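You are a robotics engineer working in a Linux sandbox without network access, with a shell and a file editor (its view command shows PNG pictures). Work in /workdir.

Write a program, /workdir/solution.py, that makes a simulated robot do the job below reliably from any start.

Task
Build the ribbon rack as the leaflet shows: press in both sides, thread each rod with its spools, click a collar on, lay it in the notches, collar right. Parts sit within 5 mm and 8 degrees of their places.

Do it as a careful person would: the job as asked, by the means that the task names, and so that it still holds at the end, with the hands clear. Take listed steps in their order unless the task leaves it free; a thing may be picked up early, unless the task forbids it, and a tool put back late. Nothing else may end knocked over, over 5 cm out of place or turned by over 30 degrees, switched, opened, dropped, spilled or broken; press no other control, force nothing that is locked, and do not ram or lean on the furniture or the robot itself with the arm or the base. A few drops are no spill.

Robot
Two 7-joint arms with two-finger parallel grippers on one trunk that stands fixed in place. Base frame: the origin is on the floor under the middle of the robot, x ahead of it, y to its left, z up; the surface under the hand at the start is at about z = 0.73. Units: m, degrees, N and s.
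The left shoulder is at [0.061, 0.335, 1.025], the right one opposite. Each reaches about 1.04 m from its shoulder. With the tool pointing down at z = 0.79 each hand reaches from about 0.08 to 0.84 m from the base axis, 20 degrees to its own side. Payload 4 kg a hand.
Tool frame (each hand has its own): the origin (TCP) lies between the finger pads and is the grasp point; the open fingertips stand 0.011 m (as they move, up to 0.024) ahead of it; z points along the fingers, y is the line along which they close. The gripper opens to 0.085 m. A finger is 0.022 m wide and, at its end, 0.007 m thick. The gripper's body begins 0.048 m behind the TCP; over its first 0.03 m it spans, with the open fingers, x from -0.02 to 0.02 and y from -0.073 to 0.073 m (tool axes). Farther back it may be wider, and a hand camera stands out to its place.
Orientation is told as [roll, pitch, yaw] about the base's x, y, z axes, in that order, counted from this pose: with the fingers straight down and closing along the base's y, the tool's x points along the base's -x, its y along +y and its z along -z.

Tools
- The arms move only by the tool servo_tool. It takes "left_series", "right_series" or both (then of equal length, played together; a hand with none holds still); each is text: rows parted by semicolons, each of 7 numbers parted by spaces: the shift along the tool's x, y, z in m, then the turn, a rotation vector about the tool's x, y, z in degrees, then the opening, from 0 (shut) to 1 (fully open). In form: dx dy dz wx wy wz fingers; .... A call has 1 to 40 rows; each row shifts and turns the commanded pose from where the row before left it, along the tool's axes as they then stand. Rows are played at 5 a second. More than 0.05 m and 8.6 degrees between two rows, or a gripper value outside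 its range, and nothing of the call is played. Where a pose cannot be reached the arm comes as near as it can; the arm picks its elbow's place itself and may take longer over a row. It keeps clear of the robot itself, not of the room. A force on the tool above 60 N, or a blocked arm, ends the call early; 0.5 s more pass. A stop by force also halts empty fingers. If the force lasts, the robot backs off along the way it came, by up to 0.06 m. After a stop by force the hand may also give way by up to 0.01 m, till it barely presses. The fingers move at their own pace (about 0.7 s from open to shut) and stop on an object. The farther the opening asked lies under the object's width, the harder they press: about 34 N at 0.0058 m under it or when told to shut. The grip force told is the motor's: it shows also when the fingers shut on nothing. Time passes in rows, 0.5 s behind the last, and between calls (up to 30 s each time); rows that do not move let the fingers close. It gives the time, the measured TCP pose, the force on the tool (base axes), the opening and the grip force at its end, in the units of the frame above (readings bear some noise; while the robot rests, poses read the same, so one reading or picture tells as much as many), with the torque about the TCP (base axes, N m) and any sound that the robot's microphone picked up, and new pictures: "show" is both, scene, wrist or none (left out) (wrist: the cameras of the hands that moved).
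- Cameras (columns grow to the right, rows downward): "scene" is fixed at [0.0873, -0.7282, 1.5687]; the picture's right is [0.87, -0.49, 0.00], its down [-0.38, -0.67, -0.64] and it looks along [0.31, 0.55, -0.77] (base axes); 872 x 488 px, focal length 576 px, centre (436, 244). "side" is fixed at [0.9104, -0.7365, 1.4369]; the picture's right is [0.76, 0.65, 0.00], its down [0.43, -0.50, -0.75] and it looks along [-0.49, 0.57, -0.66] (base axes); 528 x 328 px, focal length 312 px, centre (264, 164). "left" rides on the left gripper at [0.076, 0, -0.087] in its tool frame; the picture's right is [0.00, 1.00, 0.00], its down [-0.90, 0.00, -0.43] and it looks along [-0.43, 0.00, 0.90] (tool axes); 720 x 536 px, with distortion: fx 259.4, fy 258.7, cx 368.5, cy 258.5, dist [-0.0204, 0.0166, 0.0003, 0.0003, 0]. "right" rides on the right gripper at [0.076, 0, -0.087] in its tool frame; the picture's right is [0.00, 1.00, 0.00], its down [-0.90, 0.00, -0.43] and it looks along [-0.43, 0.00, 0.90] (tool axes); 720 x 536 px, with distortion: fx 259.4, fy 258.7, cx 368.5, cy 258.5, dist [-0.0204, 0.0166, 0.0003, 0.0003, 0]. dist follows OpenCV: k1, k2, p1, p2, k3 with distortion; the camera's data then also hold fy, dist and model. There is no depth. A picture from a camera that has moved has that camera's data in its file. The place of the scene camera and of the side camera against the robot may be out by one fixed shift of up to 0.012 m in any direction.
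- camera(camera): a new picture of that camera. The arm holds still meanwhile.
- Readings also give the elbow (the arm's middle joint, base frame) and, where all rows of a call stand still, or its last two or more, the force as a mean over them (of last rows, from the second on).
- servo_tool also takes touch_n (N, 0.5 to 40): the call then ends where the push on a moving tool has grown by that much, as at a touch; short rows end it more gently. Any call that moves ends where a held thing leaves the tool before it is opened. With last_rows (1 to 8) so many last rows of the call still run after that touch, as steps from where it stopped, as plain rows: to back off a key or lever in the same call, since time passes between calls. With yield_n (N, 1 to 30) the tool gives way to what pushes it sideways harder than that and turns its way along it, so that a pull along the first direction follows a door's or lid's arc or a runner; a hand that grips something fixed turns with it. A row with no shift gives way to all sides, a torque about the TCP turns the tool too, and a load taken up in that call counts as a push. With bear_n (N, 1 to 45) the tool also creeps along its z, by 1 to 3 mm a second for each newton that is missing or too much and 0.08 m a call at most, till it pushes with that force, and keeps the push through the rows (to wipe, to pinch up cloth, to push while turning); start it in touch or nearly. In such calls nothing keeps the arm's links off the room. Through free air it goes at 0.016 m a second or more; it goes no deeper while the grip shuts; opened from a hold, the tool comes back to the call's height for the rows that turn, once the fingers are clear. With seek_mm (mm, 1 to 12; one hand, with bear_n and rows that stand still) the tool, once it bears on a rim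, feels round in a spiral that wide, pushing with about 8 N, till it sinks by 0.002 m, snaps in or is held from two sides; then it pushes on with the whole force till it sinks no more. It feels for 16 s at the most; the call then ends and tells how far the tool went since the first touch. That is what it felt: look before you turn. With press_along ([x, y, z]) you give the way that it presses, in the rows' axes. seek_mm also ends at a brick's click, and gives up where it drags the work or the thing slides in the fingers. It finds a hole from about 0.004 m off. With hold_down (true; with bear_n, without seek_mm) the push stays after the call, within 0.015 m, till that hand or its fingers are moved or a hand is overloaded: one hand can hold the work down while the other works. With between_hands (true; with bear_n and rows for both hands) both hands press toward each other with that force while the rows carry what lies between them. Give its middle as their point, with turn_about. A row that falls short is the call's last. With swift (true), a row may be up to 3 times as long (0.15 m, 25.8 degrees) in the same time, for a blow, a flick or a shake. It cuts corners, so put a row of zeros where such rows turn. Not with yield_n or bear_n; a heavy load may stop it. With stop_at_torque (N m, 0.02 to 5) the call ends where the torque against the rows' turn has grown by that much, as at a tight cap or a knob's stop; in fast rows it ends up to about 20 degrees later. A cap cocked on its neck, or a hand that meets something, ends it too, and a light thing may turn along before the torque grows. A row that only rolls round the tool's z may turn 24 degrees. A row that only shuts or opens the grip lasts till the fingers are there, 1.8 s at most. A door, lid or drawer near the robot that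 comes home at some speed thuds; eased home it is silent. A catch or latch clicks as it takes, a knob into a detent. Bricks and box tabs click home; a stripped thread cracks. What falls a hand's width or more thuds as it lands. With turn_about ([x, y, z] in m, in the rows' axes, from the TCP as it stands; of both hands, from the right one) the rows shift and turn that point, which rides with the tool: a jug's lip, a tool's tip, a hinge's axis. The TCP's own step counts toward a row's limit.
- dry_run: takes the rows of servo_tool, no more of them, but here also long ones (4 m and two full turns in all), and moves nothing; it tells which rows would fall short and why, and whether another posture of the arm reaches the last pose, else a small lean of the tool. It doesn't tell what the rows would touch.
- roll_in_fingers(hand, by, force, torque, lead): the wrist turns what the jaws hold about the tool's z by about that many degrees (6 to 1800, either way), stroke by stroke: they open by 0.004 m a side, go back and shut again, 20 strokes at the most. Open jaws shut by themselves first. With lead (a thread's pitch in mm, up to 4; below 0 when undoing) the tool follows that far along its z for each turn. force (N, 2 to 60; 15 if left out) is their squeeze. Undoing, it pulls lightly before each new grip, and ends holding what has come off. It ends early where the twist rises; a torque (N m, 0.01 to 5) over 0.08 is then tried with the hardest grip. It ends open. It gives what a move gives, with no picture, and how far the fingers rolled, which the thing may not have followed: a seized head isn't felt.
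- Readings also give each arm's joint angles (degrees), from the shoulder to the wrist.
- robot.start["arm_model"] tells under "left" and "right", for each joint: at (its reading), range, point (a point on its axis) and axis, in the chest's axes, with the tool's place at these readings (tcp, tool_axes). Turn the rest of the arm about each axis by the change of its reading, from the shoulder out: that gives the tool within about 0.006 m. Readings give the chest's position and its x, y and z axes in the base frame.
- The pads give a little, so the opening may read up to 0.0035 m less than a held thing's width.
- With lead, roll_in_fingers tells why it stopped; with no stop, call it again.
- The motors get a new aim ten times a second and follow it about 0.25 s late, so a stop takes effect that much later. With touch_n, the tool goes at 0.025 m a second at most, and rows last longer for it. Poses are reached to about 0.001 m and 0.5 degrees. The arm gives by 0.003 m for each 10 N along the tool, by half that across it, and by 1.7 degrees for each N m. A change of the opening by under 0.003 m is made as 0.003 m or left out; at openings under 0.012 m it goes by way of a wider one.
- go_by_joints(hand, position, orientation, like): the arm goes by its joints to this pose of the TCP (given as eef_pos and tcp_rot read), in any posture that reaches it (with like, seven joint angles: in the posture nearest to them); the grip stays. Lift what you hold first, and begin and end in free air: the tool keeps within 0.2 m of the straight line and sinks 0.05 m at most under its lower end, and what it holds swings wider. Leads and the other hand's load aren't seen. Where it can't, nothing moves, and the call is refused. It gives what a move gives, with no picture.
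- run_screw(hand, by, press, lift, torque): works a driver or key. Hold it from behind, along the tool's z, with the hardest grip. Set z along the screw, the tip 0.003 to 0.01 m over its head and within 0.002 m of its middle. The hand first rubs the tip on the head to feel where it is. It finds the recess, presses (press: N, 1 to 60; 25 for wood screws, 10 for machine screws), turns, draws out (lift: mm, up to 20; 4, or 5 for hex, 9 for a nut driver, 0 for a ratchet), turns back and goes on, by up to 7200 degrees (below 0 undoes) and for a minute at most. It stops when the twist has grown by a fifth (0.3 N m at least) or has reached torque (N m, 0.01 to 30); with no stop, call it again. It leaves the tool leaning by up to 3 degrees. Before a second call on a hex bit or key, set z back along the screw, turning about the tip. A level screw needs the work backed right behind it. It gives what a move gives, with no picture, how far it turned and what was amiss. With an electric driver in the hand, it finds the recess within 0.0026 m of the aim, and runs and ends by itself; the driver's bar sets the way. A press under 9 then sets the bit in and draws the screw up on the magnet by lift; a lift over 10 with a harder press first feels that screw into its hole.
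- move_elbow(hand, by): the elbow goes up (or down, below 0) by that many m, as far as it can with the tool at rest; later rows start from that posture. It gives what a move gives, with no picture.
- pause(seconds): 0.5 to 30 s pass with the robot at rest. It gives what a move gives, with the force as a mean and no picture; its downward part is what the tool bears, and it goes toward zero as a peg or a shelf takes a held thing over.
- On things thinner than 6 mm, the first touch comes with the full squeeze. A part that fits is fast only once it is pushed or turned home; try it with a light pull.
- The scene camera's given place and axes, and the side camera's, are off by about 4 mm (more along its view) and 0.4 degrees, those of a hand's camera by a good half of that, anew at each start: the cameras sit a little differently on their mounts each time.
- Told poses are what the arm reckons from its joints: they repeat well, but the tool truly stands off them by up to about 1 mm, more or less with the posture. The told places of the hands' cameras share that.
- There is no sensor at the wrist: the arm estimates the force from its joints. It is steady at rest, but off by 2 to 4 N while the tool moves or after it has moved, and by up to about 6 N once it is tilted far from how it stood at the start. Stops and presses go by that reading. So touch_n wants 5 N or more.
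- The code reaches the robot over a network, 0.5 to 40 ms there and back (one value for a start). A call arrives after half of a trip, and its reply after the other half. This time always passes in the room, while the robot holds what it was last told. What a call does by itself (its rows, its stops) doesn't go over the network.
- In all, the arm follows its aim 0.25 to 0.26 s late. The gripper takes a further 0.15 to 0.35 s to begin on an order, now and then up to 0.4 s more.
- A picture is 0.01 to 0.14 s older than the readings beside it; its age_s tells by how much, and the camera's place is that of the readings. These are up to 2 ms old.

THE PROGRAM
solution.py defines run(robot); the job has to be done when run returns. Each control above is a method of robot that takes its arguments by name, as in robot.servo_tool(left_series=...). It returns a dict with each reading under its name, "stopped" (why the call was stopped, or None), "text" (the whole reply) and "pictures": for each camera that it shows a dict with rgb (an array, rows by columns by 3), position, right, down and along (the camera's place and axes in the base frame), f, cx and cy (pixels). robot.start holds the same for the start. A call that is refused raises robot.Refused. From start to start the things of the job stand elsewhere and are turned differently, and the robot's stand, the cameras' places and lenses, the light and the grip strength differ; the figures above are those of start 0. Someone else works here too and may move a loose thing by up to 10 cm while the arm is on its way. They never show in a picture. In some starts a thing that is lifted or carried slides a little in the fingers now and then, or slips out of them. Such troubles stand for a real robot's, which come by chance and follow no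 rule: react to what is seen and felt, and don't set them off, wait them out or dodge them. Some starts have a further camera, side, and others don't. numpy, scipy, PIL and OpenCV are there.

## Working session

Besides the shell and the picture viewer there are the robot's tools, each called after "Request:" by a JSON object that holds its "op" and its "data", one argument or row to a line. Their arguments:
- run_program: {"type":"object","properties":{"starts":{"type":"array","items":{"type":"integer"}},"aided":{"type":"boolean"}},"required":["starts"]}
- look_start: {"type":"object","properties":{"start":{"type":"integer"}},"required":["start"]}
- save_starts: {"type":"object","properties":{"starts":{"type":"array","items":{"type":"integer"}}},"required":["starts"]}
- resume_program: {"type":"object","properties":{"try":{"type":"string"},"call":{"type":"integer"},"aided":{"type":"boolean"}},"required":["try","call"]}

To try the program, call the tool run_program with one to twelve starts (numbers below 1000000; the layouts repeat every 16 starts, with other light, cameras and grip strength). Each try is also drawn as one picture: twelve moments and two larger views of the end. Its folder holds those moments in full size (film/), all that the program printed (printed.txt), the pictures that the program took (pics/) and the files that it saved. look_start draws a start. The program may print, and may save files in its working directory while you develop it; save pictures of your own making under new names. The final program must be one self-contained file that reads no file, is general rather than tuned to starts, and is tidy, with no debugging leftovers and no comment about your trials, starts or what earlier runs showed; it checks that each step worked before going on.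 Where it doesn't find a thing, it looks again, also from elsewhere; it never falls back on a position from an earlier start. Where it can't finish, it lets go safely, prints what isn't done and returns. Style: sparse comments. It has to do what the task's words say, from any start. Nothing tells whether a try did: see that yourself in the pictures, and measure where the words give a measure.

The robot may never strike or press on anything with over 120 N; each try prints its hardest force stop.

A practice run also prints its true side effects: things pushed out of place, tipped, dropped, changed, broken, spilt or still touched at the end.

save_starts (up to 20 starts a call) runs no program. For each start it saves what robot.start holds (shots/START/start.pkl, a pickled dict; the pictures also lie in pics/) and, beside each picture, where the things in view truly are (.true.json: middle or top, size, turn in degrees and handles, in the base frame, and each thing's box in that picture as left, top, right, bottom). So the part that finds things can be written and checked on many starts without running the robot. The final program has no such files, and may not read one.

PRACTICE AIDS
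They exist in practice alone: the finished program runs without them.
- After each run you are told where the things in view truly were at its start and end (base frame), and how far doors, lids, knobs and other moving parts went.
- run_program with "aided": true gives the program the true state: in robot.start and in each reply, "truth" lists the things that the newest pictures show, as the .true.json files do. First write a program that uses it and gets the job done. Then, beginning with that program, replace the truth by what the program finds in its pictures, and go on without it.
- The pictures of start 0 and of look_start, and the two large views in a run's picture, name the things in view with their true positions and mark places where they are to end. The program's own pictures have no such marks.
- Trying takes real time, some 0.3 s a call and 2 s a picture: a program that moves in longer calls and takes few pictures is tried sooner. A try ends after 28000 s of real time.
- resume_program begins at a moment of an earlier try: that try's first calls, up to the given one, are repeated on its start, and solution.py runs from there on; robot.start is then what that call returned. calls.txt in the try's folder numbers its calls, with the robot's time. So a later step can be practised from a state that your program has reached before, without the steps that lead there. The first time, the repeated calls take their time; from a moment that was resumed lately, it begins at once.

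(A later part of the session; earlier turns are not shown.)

```bash
cd /workdir && cat src/60_job.py
```

```text
# ---------------------------------------------------------------- looking, taking and placing

CLEAR_HEIGHT = 1.03

# Where the cameras go and what they look at, in mm from the foot of the base.
LEAFLET_VIEW = (-20, -90, 330), (160, -110, 30)
VIEWS = {"right": [((70, -260, 330), (-10, -300, 0)), ((-150, -230, 330), (-20, -220, 0)),
                   ((-190, 60, 300), (0, 130, 20)), ((30, -20, 320), (0, 160, 20))],
         "left": [((-170, 220, 310), (0, 200, 20)), ((-40, 390, 320), (0, 330, 0)), ((10, 340, 310), (0, 120, 20)),
                  ((130, 170, 350), (20, 160, 20))]}
ROUND_VIEWS = [(-120, 0, 270), (-40, 90, 280), (0, 0, 290), (80, 0, 300), (-40, -90, 280)]


class Hands:
    def __init__(self, robot):
        self.robot, self.scene = robot, Scene()
        self.arms = {name: Arm(robot, name) for name in ("left", "right")}
        self.active = self.aimed = self.handled = None
        self.random = np.random.default_rng(0)

    @property
    def holder(self):
        return next((arm for arm in self.arms.values() if arm.held), None)

    def obstacles(self, *but):
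        if not self.scene.kit:
            return [box((200, 1200), (-1000, 1000), (700, 900))]
        return self.scene.surroundings(*but)

    def check(self, arm, stopped=None):
        """Raises if the load is gone or the move was stopped."""
        if arm.held and arm.gap < arm.width - 6 * MM:
            part, arm.held = arm.held, None
            part.pose = arm.pose @ arm.hold
            part.lose()
            raise Trouble(f"the {part} slipped out of the fingers")
        if arm.held:
            arm.held.pose = arm.pose @ arm.hold
        if stopped:
            raise Trouble(f"the {arm.name} arm was stopped")

    def park(self, arm):
        aside = np.copysign(0.3, arm.shoulder[1])
        self.go(arm, Pose(arm.shoulder + [0.4, aside, -0.02], leaning(180, 5)), arm.opening)

    def travel(self, arm, goal, opening=None):
        for other in self.arms.values():
            if other is not arm and self.active is not arm:
                self.park(other)
        self.active = arm
        self.go(arm, goal, opening or arm.opening)

    def go(self, arm, goal, opening):
        if arm.is_contorted or not self.follow_route(arm, goal, opening):
            self.unwind(arm, goal)
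            self.follow_route(arm, goal, opening)
        if norm(arm.pose.p - goal.p) > 0.01:
            raise OutOfReach(f"the {arm.name} arm fell short")

    def follow_route(self, arm, goal, opening):
        """Goes by the first route that the arm can keep to. Returns whether there is one."""
        beads, obstacles = arm.beads() if arm.held else arm.beads(opening), self.obstacles(arm.held)
        for bulge in (0, 0.6, 1.1):
            path = route(arm, goal, bulge, beads, obstacles)
            if opening != arm.opening and path[0].p[2] > arm.pose.p[2] + 5 * MM:
                self.check(arm, arm.move(path[0]))
            arm.opening = opening
            if arm.reaches(path):
                self.check(arm, arm.move(*path, speed=0.1 if arm.held else 0.2))
                return True
        return False

    def unwind(self, arm, goal):
        """Rises clear of the kit and swings into the plain posture, over the goal if it can."""
        raised = lambda pose: arm.drawn_in(pose.shifted(max(CLEAR_HEIGHT - pose.p[2], 0) * UP))
        self.check(arm, arm.move(arm.pose.shifted(0.03 * UP), raised(arm.pose), speed=0.1))
        ahead = Pose([*arm.shoulder[:2] + 0.45 * unit(arm.pose.p - arm.shoulder)[:2], CLEAR_HEIGHT], leaning(180, 0))
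        for pose in (raised(goal), arm.pose, ahead, ahead @ spun(UP, 90), ahead @ spun(UP, -90)):
            if arm.pose.p[2] > CLEAR_HEIGHT - 0.08 and arm.strain([pose])[0] < 1 and not arm.swing_to(pose):
                break
        self.check(arm)

    def shoot(self, arm):
        shot = Shot(self.robot.camera(camera=arm.name)["pictures"][arm.name], arm)
        arm.bias += arm.pose.twist_to(shot.tool)
        return shot

    def view(self, arm, eye, target, stray=0.0):
        eye = eye + stray * self.random.uniform(-1, 1, 3) * [1, 1, 0.4]
        with contextlib.suppress(OutOfReach):
            self.travel(arm, viewpoint(arm, eye, target, self.obstacles()), FULL_GAP)
        return self.shoot(arm)

    def tour(self, stray):
        arms = sorted(self.arms.values(), key=lambda arm: arm is not self.active)
        return [self.view(arm, *self.scene.kit @ mm(*view), stray) for arm in arms for view in VIEWS[arm.name]]

    def look_round(self, place, stray):
        """Pictures of a place on the mat from above and from four sides."""
        place = self.scene.kit.local(place) * [1, 1, 0] + stray * self.random.uniform(-1, 1, 3) * [1, 1, 0]
        arm = self.arms["left" if (self.scene.kit @ place)[1] > 0 else "right"]
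        return [self.view(arm, *self.scene.kit @ (place + mm(eye, (0, 0, 20))), stray / 3) for eye in ROUND_VIEWS]

    def confirm(self, arm, part, slide):
        """Measures the part from where the hand is. Raises if it is in view but not there."""
        support = self.scene.fit(part, [self.shoot(arm)], slide)
        if support is not None and support < part.sure:
            raise Trouble(f"the {part} is not where it should be")

    def plan(self, part, goals):
        plans = [plan_grasp(self.scene, arm, part, goals) for arm in self.arms.values()]
        return cheapest(plan._replace(cost=plan.cost + 0.15 * (plan.arm is not self.active)) for plan in plans)

    def plan_from(self, part, pose, goals):
        true_pose, part.pose = part.pose, pose
        plan = self.plan(part, goals)
        part.pose = true_pose
        return plan

    def plan_carry(self, part, goals):
        """A plan to the goals or, if they are awkward to reach from here, to a spot from which they are not."""
        plan = self.plan(part, goals)._replace(direct=True)
        if plan.cost > (4.2 if not isinstance(part, Rod) else 6 if part.fastened else 2.8):
            spots = free_spots(self.scene, part, 30 if isinstance(part, Side) else 6)
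            spots = [(cost + self.plan_from(part, pose, goals).cost / 2, pose) for cost, pose in spots]
            plan = cheapest([plan, self.plan(part, spots)])
        in_the_way = self.scene.is_on_base(part) and not isinstance(part, Rod)
        return plan._replace(cost=plan.cost + 1.5 * self.scene.is_pinned(part) - 5 * in_the_way)

    def take(self, plan):
        """Picks the part up and lifts it clear. Returns the arm that holds it."""
        arm, part, tool, width, opening = plan.arm, plan.part, plan.tool, plan.width, plan.opening
        if not arm:
            raise Trouble("there is no room to take the next part")
        self.aimed, grasp = tool, part.pose.local(tool.p)
        self.travel(arm, tool.shifted(0.06 * way_in(tool)), max(opening, 0.05))
        self.confirm(arm, part, 6 * MM)
        tool = Pose([*(part.pose @ grasp)[:2], tool.p[2]], tool.R)
        arm.opening = opening
        self.check(arm, arm.move(*(tool.shifted(back * way_in(tool)) for back in (0.06, 0.03)), speed=0.05))
        if arm.move(tool, speed=0.025, touch_n=9) and norm(arm.pose.p - tool.p) < 3 * MM:
            arm.shift(2.5 * MM * UP)
        if norm(arm.pose.p - tool.p) < 5 * MM:
            arm.set_fingers(width - 8 * MM if isinstance(part, Spool) else 0)
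        if not width - 4 * MM < arm.gap < width + 2.5 * MM:
            arm.set_fingers(opening)
            arm.shift(0.06 * way_in(tool))
            raise Trouble(f"the {part} was missed")
        arm.held, arm.width, self.handled = part, width, part
        arm.hold = arm.pose.inv @ part.pose
        if isinstance(part, Ring) and arm.hold.axis[2] > 0:
            arm.hold = arm.hold @ spun(AHEAD, 180)
        arm.hold = centred(part, arm.hold, grasp)
        self.check(arm, arm.move(*way_out(arm, self.scene.obstacles(part), 0.05), speed=0.06))
        return arm

    def push_free(self, parts):
        """Pushes one of these parts to where it can be taken, if there is such a place."""
        options = [(*plan_push(self.scene, arm, part, slide), arm, part, slide)
                   for part in parts for slide in slides(self.scene, part) for arm in self.arms.values()]
        for cost, tool, arm, part, slide in sorted(options, key=lambda option: option[0] - 10 * norm(option[-1])):
            there = part.pose.shifted(slide)
            if cost < np.inf and self.plan_from(part, there, [(0, there)]).arm:
                self.aimed = tool
                self.travel(arm, tool.shifted(0.05 * UP), MM)
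                if not arm.move(tool, speed=0.025, touch_n=8):
                    arm.shift(slide, speed=0.025, touch_n=12)
                    part.pose = part.pose.shifted(arm.pose.p - tool.p)
                arm.move(arm.pose.shifted(-0.05 * slide), arm.pose.shifted(0.05 * UP - 0.05 * slide), speed=0.05)
                raise Trouble(f"the {part} had to be pushed free")

    def fetch(self, parts, goals):
        """Returns the arm that holds one of these parts, taking the handiest if none does.
        `goals` gives for a part the places, as (cost, pose), that it is to be brought to."""
        if self.holder and self.holder.held not in parts:
            self.put_away(self.holder)
            raise Trouble("the hand was not free")
        if self.holder:
            return self.holder
        plan = cheapest(self.plan_carry(part, goals(part)) for part in parts)
        if not plan.arm:
            self.push_free(parts)
            near = [ring for ring in self.scene.rings
                    if any(0 < norm(ring.centre - part.centre) < 0.1 for part in parts)]
            plan = cheapest(self.plan(ring, free_spots(self.scene, ring, 6)) for ring in near)
        if not plan.direct:
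            self.put(self.take(plan), [(0, plan.goal)])
            plan = cheapest(self.plan(part, goals(part)) for part in ([plan.part] if plan.part in parts else parts))
        return self.take(plan)

    def measure(self, arm, target):
        """Finds afresh how the load sits in the fingers, and where its target stands."""
        shot, part, fits, usual = self.shoot(arm), arm.held, [], 0
        slips = {Rod: mm(0, -11, 11, -22, 22, -33, 33), Side: mm(0, -6, -12, -19)}.get(type(part), [0])
        for pitch, slip, slide in [(0, 0, 3), *itertools.product((0, -15, 15, -35, 35), slips, [16])]:
            part.pose = shot.tool @ PADS @ spun(LEFT, pitch) @ PADS.inv @ arm.hold.advanced(slip)
            guess = Guess(part, (4, 0.5, 4), (0.3, 4, 0.3), shot.tool.R, (shot.tool @ PADS).p)
            [support], [count] = adjust([guess], [shot], self.scene.parts, slide * MM, (5, 3, 2, 1.5))
            usual = usual or max(count, 1)
            doubt = 0.004 * slide + 0.001 * abs(pitch) + abs(slip) + 0.05 * self.scene.miscoloured(part, [shot])
            fits.append((support * min(count / usual, 1) ** 0.5 - doubt, part.pose))
        support, part.pose = max(fits, key=lambda fit: fit[0])
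        if support > 0.3:
            arm.hold = shot.tool.inv @ part.pose
        self.check(arm)
        if support <= 0.3:
            raise Trouble(f"the {part} cannot be made out in the fingers")
        support = self.scene.fit(target, [shot], 3 * MM) if target else None
        if support is not None and support < 0.35 and not isinstance(target, Block):
            raise Trouble(f"the {target} is not where it should be")

    def aim(self, arm, goal):
        """The nearest tool pose that has the load at the goal."""
        now = arm.pose @ arm.hold
        return Pose(goal.p, goal.R if isinstance(arm.held, Side) else swing(now.axis, goal.axis) @ now.R) @ arm.hold.inv

    def bring(self, arm, goals, hover, target=None):
        """Brings the load to `hover` from one of its goals and lines it up. Returns the tool pose for letting go."""
        part = arm.held
        for _ in range(4):
            _, tool, chosen = plan_release(self.scene, arm, part, arm.pose, arm.hold, arm.width, goals(part))
            if not tool:
                raise Trouble(f"there is no way to put the {part} in its place")
            self.aimed, over = tool, tool.shifted(hover(tool))
            if norm(arm.pose.twist_to(over) * [1, 1, 1, 0.1, 0.1, 0.1]) > 0.03:
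                self.travel(arm, over)
            else:
                self.check(arm, arm.move(over, speed=0.1))
            self.measure(arm, target)
            better = self.aim(arm, goals(part)[chosen][1])
            if norm(tool.twist_to(better) * [1, 1, 1, 0.1, 0.1, 0.1]) < 5 * MM:
                return better
        raise Trouble(f"the {part} could not be lined up")

    def lower(self, arm, tool, entry, slack):
        """Sinks the load to the tool pose, slowly where it enters, and feels round if it lands over `slack` too high.
        A landing well below another one counts as entered, since the load may have slid in the fingers."""
        across, depth = unit(tool.R[:, 1] * [1, 1, 0]), min(entry, 18 * MM)
        cells = sorted(itertools.product(range(-4, 5), range(-2, 3)), key=lambda cell: norm(vec(0.55, 1) * cell))
        cells = cells[:11 if isinstance(arm.held, Rod) else 23]
        misses, landings = list(1.4 * MM * np.array(cells) @ [np.cross(across, UP), across]), []
        start = entry + 5 * MM
        for miss in misses:
            over = lambda height: tool.shifted(miss + height * UP)
            height = arm.pose.p[2] - tool.p[2]
            self.check(arm, arm.move(over(height), over(min(height, start)), speed=0.06))
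            if not arm.move(over(max(min(height, start) - 11 * MM, 0)), speed=0.012, touch_n=6):
                arm.shift((tool.p[2] - arm.pose.p[2]) * UP, speed=0.025, touch_n=8)
            self.check(arm)
            landings.append(arm.pose.p[2] - tool.p[2])
            if landings[-1] < slack or entry < 0.03 and landings[-1] < max(landings) - 0.7 * depth:
                return
            if entry < 0.03 and min(landings) < landings[-1] - 0.7 * depth:
                misses.insert(len(landings), misses[np.argmin(landings)])
            start = max(start, landings[-1] + 5 * MM)
            self.check(arm, arm.shift((depth + 3 * MM) * UP))
        raise Trouble(f"the {arm.held} does not go in")

    def press(self, arm, travel):
        """Pushes straight down till something snaps home or bears the full push, then takes the push off."""
        rest, floor = arm.force, arm.pose.p[2] - travel
        arm.heard, home = "", False
        for _ in range(45):
            push = arm.force - rest
            home = "snap" in arm.heard or push[2] > 51
            if home or arm.pose.p[2] < floor:
                break
            if arm.shift(-2.5 * MM * UP):
                break
        for _ in range(6):
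            push = arm.force - rest
            if push[2] < 4:
                break
            arm.shift(0.45 * MM * push[2] * UP)
        return home or "snap" in arm.heard

    def let_go(self, arm, pose, rise=0.05):
        part, arm.held = arm.held, None
        arm.set_fingers(slack_gap(part, arm.width))
        part.lose()
        part.pose = pose
        self.check(arm, arm.shift(rise * way_in(arm.pose)))

    def put(self, arm, spots):
        """Sets the load down at one of the spots."""
        part = arm.held
        self.lower(arm, self.bring(arm, lambda _: spots, lambda tool: 0.018 * UP), 0, 0.02)
        self.let_go(arm, min((spot for _, spot in spots), key=lambda spot: norm(spot.p - part.pose.p)))
        self.confirm(arm, part, 4 * MM)

    def insert(self, arm, holder):
        """Stands the load in a block or between rails."""
        part, depth, surveyed = arm.held, holder.DEPTH * MM, holder.pose
        try:
            tool = self.bring(arm, lambda _: [(0, holder.seat)], lambda tool: (depth + 0.018) * UP, holder)
        finally:
            holder.pose = surveyed
        self.lower(arm, tool, depth, 0.6 * depth)
        self.let_go(arm, holder.seat)
        self.confirm(arm, part, 4 * MM)

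    def put_away(self, arm):
        """Frees the hand: stands its load in a holder, or else lays it on the mat."""
        part = arm.held
        for holder in sorted(self.scene.free_holders(part), key=lambda holder: norm(holder.pose.p - arm.pose.p))[:1]:
            with contextlib.suppress(Trouble):
                self.insert(arm, holder)
        if arm.held:
            with contextlib.suppress(Trouble):
                spots = itertools.product(mm(0, 6, 15, 30), free_spots(self.scene, part, 4))
                self.put(arm, [(cost + 150 * lift, spot.shifted(lift * UP)) for lift, (cost, spot) in spots])
        if arm.held:
            with contextlib.suppress(Trouble):
                spot = free_spots(self.scene, part, 1)[0][1]
                self.travel(arm, arm.pose.shifted(spot @ part.CENTRE - part.centre + 0.1 * UP))
            arm.shift((self.scene.kit.p[2] + 0.02 - arm.pose.p[2]) * UP, speed=0.025, touch_n=6)
            self.let_go(arm, None)


# ---------------------------------------------------------------- the job

class Builder(Hands):
    def __init__(self, robot):
        super().__init__(robot)
        self.doubtful, self.checked, self.setbacks = False, False, 0

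    @property
    def stray(self):
        """How far to move off the usual viewpoints."""
        return 0.025 * min(self.setbacks, 3)

    def survey(self):
        self.scene = scene = Scene()
        right, arms = self.arms["right"], list(self.arms.values())
        first = self.view(right, vec(0.55, -0.08, 1.16), vec(0.58, -0.08, 0.75), self.stray)
        calibrate_on_pads(right, [first])
        scene.anchor([first])
        leaflet = self.view(right, *scene.kit @ mm(*LEAFLET_VIEW), self.stray)
        shots = [first, leaflet] + self.tour(self.stray)
        for arm in arms:
            calibrate_on_pads(arm, [shot for shot in shots if shot.arm is arm])
        scene.calibrate(shots, arms, 15 * MM)
        scene.lay_out()
        scene.read_leaflet(leaflet)
        scene.search(shots)
        scene.calibrate(shots, arms)

    def look_again(self):
        scene, shots = self.scene, self.tour(self.stray)
        scene.review(shots)
        scene.search(shots)
        for part in scene.missing[:3]:
            if not part.pose:
                shots = self.look_round(scene.kit.p if part.last_seen is None else part.last_seen, self.stray)
                for shot in shots:
                    scene.register(shot)
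                scene.search(shots)
        if scene.missing:
            raise Trouble("not found: " + ", ".join(map(str, scene.missing)))

    def stand(self, parts):
        """Stands one of these rods or sides in a holder."""
        free = self.scene.free_holders
        goals = lambda part: [(norm(holder.pose.p - part.centre), holder.seat) for holder in free(part)]
        arm = self.fetch(parts, goals)
        chosen = plan_release(self.scene, arm, arm.held, arm.pose, arm.hold, arm.width, goals(arm.held))[2]
        if chosen is None:
            raise Trouble(f"there is no way to stand the {arm.held} up")
        self.insert(arm, free(arm.held)[chosen])

    def press_side(self, place):
        base = self.scene.base
        goals = lambda _: [(0, base.seat(place))]
        arm = self.fetch(self.scene.sides, goals)
        tool = self.bring(arm, goals, lambda tool: 0.024 * UP - 0.35 * Base.SEATS[place].p * LEFT, base)
        self.lower(arm, tool, 10 * MM, 5 * MM)
        if not self.press(arm, 0.034):
            raise Trouble("the side does not snap in")
        self.scene.sides.remove(arm.held)
        base.filled.append(place)
        self.let_go(arm, None)
        self.confirm(arm, base, 3 * MM)

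    def thread(self, rod):
        scene, index = self.scene, len(rod.rings)
        rod.pose = scene.block_of(rod).seat
        rings = [ring for ring in scene.rings if ring.colour == scene.rows[rod.row][index]]
        is_spool = isinstance(rings[0], Spool)
        lifts = mm(4, 12, 22, 35) if is_spool else mm(3, 12)
        goals = lambda ring: [(40 * lift, rod.ring_pose(index, ring).advanced(lift)) for lift in lifts]
        arm = self.fetch(rings, goals)
        ring = arm.held
        entry = lambda tool: rod.tip[2] + ring.HEIGHT / 2 * MM - (tool @ arm.hold).p[2]
        aside = lambda tool: -(ring.RADIUS + 30) * MM * unit(tool.R[:, 0] * [1, 1, 0])
        tool = self.bring(arm, goals, lambda tool: (entry(tool) + 0.012) * UP + aside(tool), rod)
        self.lower(arm, tool, entry(tool), 8 * MM if is_spool else entry(tool) - 5 * MM)
        scene.rings.remove(ring)
        rod.rings.append(ring)
        self.let_go(arm, None, rod.tip[2] + 0.035 - arm.pose.p[2])
        self.confirm(arm, rod, 3 * MM)

    def click_collar(self, rod):
        """Presses the collar home with a fingertip on each side of the rod."""
        gap, options = 15 * MM, []
        top = rod.pose @ mm(0, 0, rod.level(len(rod.rings)))
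        for arm, tilt in itertools.product(self.arms.values(), (0, 10, 20, 30)):
            lowest = Pose(vec(5 * MM * (tilt > 0), 0, -fingertip(gap)))
            tools = [Pose(top, leaning(azimuth, tilt)) @ lowest for azimuth in range(0, 360, 10)]
            costs = rate(self.scene, arm, tools, [gap], self.scene.obstacles(rod), 0.04)
            costs += tilt / 50 + 0.5 * (arm is not self.active) + arm.effort(arm.pose, tools)
            options.append((costs.min(), arm, tools[costs.argmin()]))
        cost, arm, tool = min(options, key=lambda option: option[0])
        if cost == np.inf:
            raise Trouble("the collar is out of reach")
        self.aimed = tool
        self.travel(arm, tool.shifted(0.035 * UP), gap)
        arm.move(tool.shifted(6 * MM * UP), speed=0.025, touch_n=8)
        pressed = self.press(arm, arm.pose.p[2] - tool.p[2] + 5 * MM)
        rod.fastened = pressed and arm.pose.p[2] - tool.p[2] < 5 * MM
        self.check(arm, arm.shift(0.04 * UP))
        if not rod.fastened:
            raise Trouble("the collar does not click on")

    def lay(self, rod):
        """Lowers the rod into its notches; where the fingers lack room, it sinks the last bit by itself."""
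        base = self.scene.base
        goals = lambda _: [(60 * lift, base.notches(rod.row).shifted(lift * UP)) for lift in mm(0, 4, 8, 12)]
        arm = self.fetch([rod], goals)
        entry = lambda tool: base.notches(rod.row).p[2] + 18 * MM - (tool @ arm.hold).p[2]
        tool = self.bring(arm, goals, lambda tool: (entry(tool) + 0.017) * UP, base)
        self.lower(arm, tool, entry(tool), 0.6 * entry(tool))
        self.let_go(arm, base.notches(rod.row))
        self.confirm(arm, rod, 4 * MM)

    def inspect(self):
        """Looks the finished rack over."""
        scene, rack = self.scene, self.scene.base.pose
        shots = [self.view(self.active, rack @ mm(*eye), rack @ mm(0, 0, 50), self.stray)
                 for eye in ((-130, -90, 270), (-130, 90, 270), (20, 0, 310))]
        scene.review(shots)
        if scene.missing or not all(scene.is_laid(rod) and scene.shows_colours(rod, shots) for rod in scene.rods):
            raise Trouble("the rack does not look as it should")
        self.checked = True

    def left_to_do(self):
        scene = self.scene
        tasks = [f"press in the {place} side" for place in Base.SEATS if place not in scene.base.filled]
        for row, name in enumerate(("back", "middle", "front")):
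            rod = next((rod for rod in scene.rods if rod.row == row), Rod())
            tasks += [f"thread the {name} rod"] * (len(rod.rings) < 4) + ["click its collar on"] * (not rod.fastened)
            tasks += [f"lay the {name} rod in its notches"] * (not scene.is_laid(rod))
        return tasks or ["look the rack over"]

    def backlog(self):
        scene = self.scene
        standing = sum(bool(scene.block_of(rod)) for rod in scene.rods)
        return len(self.left_to_do()) + len(scene.rings) - standing / 4 if scene.rows else np.inf

    def listen(self):
        """A pop tells that the collar of the rod last in hand has come loose."""
        for arm in self.arms.values():
            if "pop" in arm.heard and isinstance(self.handled, Rod):
                self.handled.fastened = False
            arm.heard = ""

    def step(self):
        """Does the next thing that the state of the kit asks for."""
        scene, load = self.scene, self.holder and self.holder.held
        self.listen()
        if not scene.rows:
            return self.survey()
        if not load and (self.doubtful or scene.missing):
            self.doubtful = False
            return self.look_again()
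        loose = [rod for rod in scene.rods if not rod.fastened and not scene.block_of(rod)]
        loose += [side for side in scene.sides if not side.upright or side is load and self.holder.width > 20 * MM]
        if loose:
            return self.put_away(self.holder) if load else self.stand(loose)
        for place in Base.SEATS:
            if place not in scene.base.filled:
                return self.press_side(place)
        for row in range(3):
            rod = min(scene.rods, key=lambda rod: (rod.row != row, rod.row is not None, rod.pose.p[0]))
            rod.row = row
            if len(rod.rings) < len(scene.rows[row]):
                return self.thread(rod)
            if not rod.fastened:
                return self.click_collar(rod)
            if not scene.is_laid(rod) or load is rod:
                return self.lay(rod)
        return self.inspect()

    def work(self):
        """Returns why the job was given up, or None once it is done."""
        least, failed_holding = np.inf, False
        for _ in range(150):
            try:
                if failed_holding and self.setbacks > 1:
                    self.put_away(self.holder)
                self.step()
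                failed_holding = False
            except Exception as trouble:
                self.doubtful, failed_holding = True, bool(self.holder)
                self.setbacks += 1
                if self.aimed:
                    self.active.shunned.append(self.aimed)
                    self.aimed = None
                if self.setbacks > 9:
                    return str(trouble)
            if self.checked:
                return None
            if self.backlog() < least:
                least, self.setbacks = self.backlog(), 0
        return "there is no headway"

    def withdraw(self):
        for arm in self.arms.values():
            with contextlib.suppress(Trouble, self.robot.Refused):
                if arm.held:
                    self.put_away(arm)
            with contextlib.suppress(Trouble, self.robot.Refused):
                self.park(arm)


def run(robot):
    builder = Builder(robot)
    reason = builder.work()
    builder.withdraw()
    if not builder.checked:
        print(f"Given up ({reason}). Still to do: {', '.join(builder.left_to_do())}.")
```

```bash
cd /workdir && cat src/50_plan.py
```

```text
# ---------------------------------------------------------------- choosing grasps and ways

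Grip = collections.namedtuple("Grip", "cost tool width depths")
Plan = collections.namedtuple("Plan", "cost arm part tool width opening goal direct", defaults=[False])
NO_PLAN = Plan(np.inf, None, None, None, 0, 0, None)
PLAY = 4 * MM
PADS = Pose(mm(0, 0, 12))


def cheapest(plans):
    return min([NO_PLAN, *plans], key=lambda plan: plan.cost)


def slack_gap(part, width):
    """The opening at which the fingers let go."""
    return width + (5 * MM if isinstance(part, Rod) and part.fastened else 2 * PLAY)


def face_grips():
    return [Grip(tilt / 30 + reverse, Pose(mm(22, 0, 70), leaning(180, tilt, not reverse)), 10 * MM, mm(6))
            for tilt in (0, 8, 16, 24) for reverse in (False, True)]


def edge_grips():
    """For a fallen side: across its high step, to stand it up; from top to bottom or by a tab, just to move it."""
    holds = [(abs(tilt - 45) / 50, Side.HIGH_STEP, z, tilt, 0, 61)
             for tilt, z in ((45, 87), (45, 90), (30, 86), (30, 89), (60, 90), (60, 93), (72, 94))]
    holds += [(0.3, -18, 45.5, 90, 90, 71), (1, -89, 37.5, 90, 90, 55), (3, 49.75, -3.5, 90, 0, 49.5)]
    depths = mm(*range(12, 24))
    return [Grip(cost, Pose(mm(x, 0, z), leaning(face, tilt, on_top) @ about(UP, roll)), width * MM, depths)
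            for cost, x, z, tilt, roll, width in holds for face in (90, 270) for on_top in (False, True)]


def grips(part):
    """Ways to hold the part: the tool in its frame, and how far its axis may lie ahead of the TCP."""
    def grip(cost, height, tilt, camera_on_top, width, *depths):
        return Grip(cost, Pose(mm(0, 0, height), leaning(180, tilt, camera_on_top)), width * MM, mm(*depths))

    if isinstance(part, Side):
        return face_grips() if part.upright else edge_grips()
    if isinstance(part, Spool):
        return [grip(abs(tilt - 38) / 40, 7, tilt, True, 50, *range(4, 15)) for tilt in (38, 30, 46, 58, 70)]
    if isinstance(part, Collar):
        return [grip(abs(tilt - 15) / 40, 6, tilt, True, 30, *range(6, 19)) for tilt in (15, 5, 25, 35, 50, 65)]
    if part.fastened:
        usual = [grip(abs(tilt - 60) / 30 + on_top / 2 + (depth - 12) / 10, 70, tilt, on_top, 50, depth, 16)
                 for tilt in (60, 70, 80, 88) for on_top in (False, True) for depth in (12, 16)]
        holds = [(3, height, tilt, 50) for height in (40, 54, 70, 86, 100) for tilt in (55, 72, 90, 108, 125)]
        holds += [(5, 126, tilt, 30) for tilt in (35, 43, 50, 70)]
        holds += [(5, 14, tilt, 34) for tilt in (110, 130, 140, 150)]
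        return usual + [grip(cost, height, tilt, on_top, width, 16, 18, 20) for cost, height, tilt, width in holds
                        for on_top in (False, True) if angle(part.pose.axis, UP) > 10]
    shaft = itertools.product((42, 52, 64, 76, 88, 102, 116, 132), (40, 55, 70, 82, 100))
    flange = itertools.product([22], (55, 70, 85, 100, 115))
    return [grip(abs(height - 70) / 100 + abs(tilt - 55) / 100 + on_top * 0.3, height, tilt, on_top,
                 2 * Rod.radius_at(height), 8, 12, 15, 17, 19, 20, 21, 21.7)
            for height, tilt in [*shaft, *flange, (4, 96), (6, 110), (8, 125)] for on_top in (False, True)]


def rolled(part, pose):
    """The poses that look the same as this one for the part."""
    if isinstance(part, Side):
        return [pose]
    level = np.degrees(np.arctan2(pose.R[2, 1], pose.R[2, 0])) if abs(pose.axis[2]) < 0.98 else 0
    return [pose @ spun(UP, level + roll) for roll in range(0, 360, 6 if isinstance(part, Rod) else 10)]


def centred(part, hold, grasp):
    """The part's pose in the tool frame once the fingers have squared it and drawn the grasp point to their middle."""
    if isinstance(part, Side):
        across = np.abs(hold.R[1]).argmax()
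        pivot = hold.local(PADS.p)
        pivot[across] = grasp[across]
        pivot, spin = hold @ pivot, swing(hold.R[:, across], LEFT * np.sign(hold.R[1, across]))
    else:
        pivot, spin = hold @ (hold.local(PADS.p) * UP), swing(hold.axis, hold.axis * [1, 0, 1])
    return Pose(pivot * [1, 0, 1] + spin @ (hold.p - pivot), spin @ hold.R)


def way_in(tool):
    """The most upward direction along which the open fingers pass what lies between them."""
    return unit(UP - tool.R[2, 1] * tool.R[:, 1])


def rate(scene, arm, tools, gaps, obstacles, rise):
    """The cost of working at each tool pose, coming from above; endless where it cannot be done."""
    strain = np.maximum(arm.strain(tools), arm.strain([tool.shifted(rise * UP) for tool in tools]) - 0.15)
    slopes = np.array([tool.R[2] for tool in tools])
    costs = np.where((strain < 0.9) & (slopes[:, 2] < -0.02), strain ** 2 + 0.6 * np.abs(slopes[:, 1]), np.inf)
    able = np.flatnonzero(np.isfinite(costs))
    if len(able):
        beads = np.vstack([hand_beads(round(gap / MM)) for gap in gaps])
        poses = [tools[i].shifted(rise * by) for i in able for by in (0 * UP, 0.3 * UP, UP, 0.6 * way_in(tools[i]))]
        room = clearance(poses, beads, obstacles, 14 * MM).reshape(-1, 4).min(1)
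        over_table = clearance(poses[::4], beads, [TABLE.at(scene.kit)]) > 0.5 * MM
        costs[able] += np.where(over_table & (room > 0.5 * MM), 2.5 * (1 - room / (14 * MM)) ** 3, np.inf)
    for failed in arm.shunned:
        costs += [0.7 * (norm(tool.twist_to(failed) * [1, 1, 1, 0.1, 0.1, 0.1]) < 0.05) for tool in tools]
    return costs


def plan_release(scene, arm, part, start, hold, width, goals):
    """The best (cost, tool pose, goal's index) to let go of the part at one of the goals, given as (cost, pose)."""
    best, obstacles = (np.inf, None, None), scene.obstacles(part)
    for index, (cost, goal) in enumerate(goals):
        if cost < best[0]:
            tools = [pose @ hold.inv for pose in rolled(part, goal)]
            costs = cost + rate(scene, arm, tools, [slack_gap(part, width)], obstacles, 0.05) + arm.effort(start, tools)
            if costs.min() < best[0]:
                best = costs.min(), tools[costs.argmin()], index
    return best


def deepest(tools, grip, floor, part):
    """The tool poses drawn back as far as the hand needs to clear the floor and the rest of the part."""
    beads = hand_beads(round(grip.width / MM))
    poses = [tool.advanced(-depth) for tool in tools for depth in grip.depths]
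    fits = clearance(poses, beads[beads[:, 2] > 12 * MM], floor, 3 * MM).reshape(len(tools), -1) > 1.5 * MM
    fits &= clearance(poses[:len(grip.depths)], hand_beads(round((grip.width + 2 * PLAY) / MM)), part.solids) > 2 * MM
    return [tool.advanced(-grip.depths[fit.argmax()]) for tool, fit in zip(tools, fits) if fit.any()]


def plan_grasp(scene, arm, part, goals):
    """The best grasp from which the part can be brought to a goal."""
    ways = [part.pose]
    if isinstance(part, Ring):
        ways = [way for way in (part.pose, part.pose @ spun(AHEAD, 180)) if way.axis[2] > -0.5]
    best, obstacles = NO_PLAN, scene.obstacles(part)
    floor = [TABLE.at(scene.kit)] + (scene.base.solids[:1] if isinstance(part, Ring) else obstacles)
    for grip, way in itertools.product(sorted(grips(part), key=lambda grip: grip.cost), ways):
        tools = [pose @ grip.tool for pose in rolled(part, way)] if grip.cost < best.cost else []
        steepest = 0.6 if grip.cost < 3 else 0.72
        tools = [tool for tool in tools if abs(tool.R[2, 1]) < steepest and tool.axis[2] < -0.02]
        tools = tools and deepest(tools, grip, floor, part)
        for cost, opening in ((grip.cost, grip.width + 4 * PLAY), (grip.cost + 0.4, grip.width + 2 * PLAY)):
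            if not tools:
                break
            opening = min(opening, FULL_GAP)
            shallow = np.maximum(norm(np.array([tool.p for tool in tools]) - way @ grip.tool.p) - 16 * MM, 0)
            costs = cost + 80 * shallow + rate(scene, arm, tools, [opening, grip.width], obstacles, 0.06)
            if costs.min() < best.cost:
                tool = tools[costs.argmin()]
                further, _, chosen = plan_release(scene, arm, part, tool, tool.inv @ way, grip.width, goals)
                if costs.min() + further < best.cost:
                    best = Plan(costs.min() + further, arm, part, tool, grip.width, opening, goals[chosen][1])
    return best


def slides(scene, part):
    """The shifts that the part has room for along its floor; a rod only lengthwise, since it would roll."""
    ways = circle(1, 0, 8)[0] @ scene.kit.R.T
    if isinstance(part, Rod):
        ways = np.outer([1, -1], unit(part.pose.axis * [1, 1, 0]))
    obstacles = scene.obstacles(part) + [solid.at(scene.kit) for solid in BRINKS]
    for way in ways:
        shifts = np.outer(np.arange(0, 0.125, 0.005), way)
        room = clearance([part.pose.shifted(shift) for shift in shifts], part.beads, obstacles)
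        free = shifts[np.minimum.accumulate(room) > min(room[0], 0) - 1.5 * MM]
        yield from free[3:][::-5]


def plan_push(scene, arm, part, slide):
    """The best (cost, tool pose) from which the shut fingers can push the part along."""
    tips = hand_beads(0)[hand_beads(0)[:, 2] > 8 * MM]
    top = np.max((part.pose @ part.beads[:, :3])[:, 2] + part.beads[:, 3])
    tools = []
    for azimuth, tilt, roll in itertools.product(range(0, 360, 30), (0, 15, 30), (0, 90, 180, 270)):
        tool = Pose([*part.centre[:2], top - 6 * MM], leaning(azimuth, tilt) @ about(UP, roll))
        tool = tool.advanced(-fingertip(0) - 4 * MM * tilt / 30)
        nearing = [tool.shifted(-back * unit(slide)) for back in np.arange(0.13, 0, -2 * MM)]
        tools.append(nearing[np.argmax(clearance(nearing, tips, part.solids, 2 * MM) < 2 * MM) - 1])
    costs = sum(rate(scene, arm, [tool.shifted(share * slide) for tool in tools], [0], scene.obstacles(part), 0.05)
                for share in (0, 0.5, 1))
    return costs.min(), tools[costs.argmin()]


def free_spots(scene, part, count):
    """Goals with much room round them: on the mat or, for a side, on the base."""
    rest, yaws = part.rests[0]
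    floors = [(scene.kit, np.arange(-140, 130, 15), np.arange(-430, 390, 15))]
    if isinstance(part, Side):
        floors.append((scene.base.pose, np.arange(-15, 31, 15), np.arange(-45, 46, 15)))
    poses, room = [], []
    for floor, xs, ys in floors:
        obstacles = scene.obstacles(part) + [solid.at(scene.kit) for solid in BRINKS]
        obstacles = [solid for solid in obstacles if floor is scene.kit or solid.distance(floor @ mm(0, 0, -5)) > 0]
        here = [floor @ Pose(mm(x, y, 0), about(UP, yaw)) @ rest for x in xs for y in ys for yaw in yaws]
        poses, room = poses + here, np.r_[room, clearance(here, part.beads, obstacles, 0.05)]
    centres, axes = np.array([pose @ part.CENTRE for pose in poses]), np.array([pose.axis for pose in poses])
    costs = 10 * (0.05 - room) + 2 * np.maximum(1 - room / 0.012, 0) + 100 * (room < 2 * MM)
    ranks, spots = costs + 0.2 * norm(centres - scene.kit.p), []
    for _ in range(count):
        best = ranks.argmin()
        spots.append((costs[best], poses[best]))
        ranks += 3 * np.maximum(1 - norm(centres - centres[best]) / 0.06, 0) * (angle(axes, axes[best]) < 80)
    return spots


def way_out(arm, obstacles, rise):
    """The lift, straight or a little aslant, that leaves most room for the hand and its load."""
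    slants = np.vstack([np.zeros(3), circle(8 * MM, 0, 8)[0]])
    poses = [arm.pose.shifted(slant * min(1, lift / 0.016) + lift * UP)
             for slant in slants for lift in mm(8, 16, 25, 35, 50)]
    room = clearance(poses, arm.beads(), obstacles, 3 * MM).reshape(len(slants), -1)
    socketed = clearance([arm.pose], arm.beads(), obstacles)[0] < -4 * MM
    slant = slants[0 if socketed else np.argmax(room.min(1) + room.mean(1) - 0.15 * norm(slants))]
    return [arm.pose.shifted(slant + lift * UP) for lift in (0.016, rise)]


def route(arm, goal, bulge, beads, obstacles):
    """The way to the goal, as low as the things in between allow: straight, or bulging as the joints would go.
    Midway the tool comes upright if that spares the arm."""
    start, margin = arm.pose, 18 * MM
    turning = np.abs(arm.postures([goal])[0] - arm.joints)[4:].max()
    count = 3 + int(max(norm(goal.p - start.p) / 0.025, turning / 8))
    path = [Pose(p + bulge * (pose.p - p) * [1, 1, 0], pose.R)
            for p, pose in zip(np.linspace(start.p, goal.p, count), arm.sweep(goal, count))]
    arch = np.sin(np.linspace(0, np.pi, count))
    righting = [np.r_[0, 0, 0, share * turn_of(swing(pose.axis, -UP))] for pose, share in zip(path, arch)]
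    paths = [[pose.nudged(upright * twist) for pose, twist in zip(path, righting)] for upright in (0, 0.5, 1)]
    path = min(paths, key=lambda path: max(arm.strain(path).max(), 0.9))
    lifts = np.arange(0, 0.32, 0.015)
    lifted = [arm.drawn_in(pose.shifted(lift * UP)) for pose in path for lift in lifts]
    blocked = clearance(lifted, beads, obstacles, margin).reshape(count, -1) < margin
    heights = np.array([pose.p[2] for pose in path]) + (blocked * (lifts + 0.015)).max(1)
    heights = ndimage.maximum_filter1d(heights, 3) if blocked.any() else heights
    heights = np.minimum(np.maximum.accumulate(heights), np.maximum.accumulate(heights[::-1])[::-1])
    return [arm.drawn_in(pose.shifted((height - pose.p[2]) * UP)) for pose, height in zip(path, heights)] + [goal]


def viewpoint(arm, eye, target, obstacles):
    """A tool pose that brings the camera to the eye, or near it, looking at the target."""
    options = []
    for pull, aim, roll in itertools.product((0, 0.04, 0.08, 0.14), (-0.18, 0, -0.36), range(0, 360, 15)):
        at = eye + pull * unit((arm.shoulder - eye) * [1, 1, 0])
        R = swing(-UP, target - at) @ about(UP, roll) @ TOOL_DOWN @ swing(vec(aim, 0, 1), UP)
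        cost = 8 * pull + abs(aim + 0.18) + 0.1 * norm(turn_of(R @ arm.pose.R.T)) + 0.1 * norm(turn_of(R @ TOOL_DOWN))
        options.append((cost, Pose(at - R @ CAMERA_ON_TOOL, R)))
    costs, tools = zip(*options)
    strain = arm.strain(tools)
    tight = clearance(tools, hand_beads(85), obstacles) < 0.025
    return tools[np.argmin(costs + strain ** 2 + 10 * (strain > 0.85) + 100 * tight)]
```

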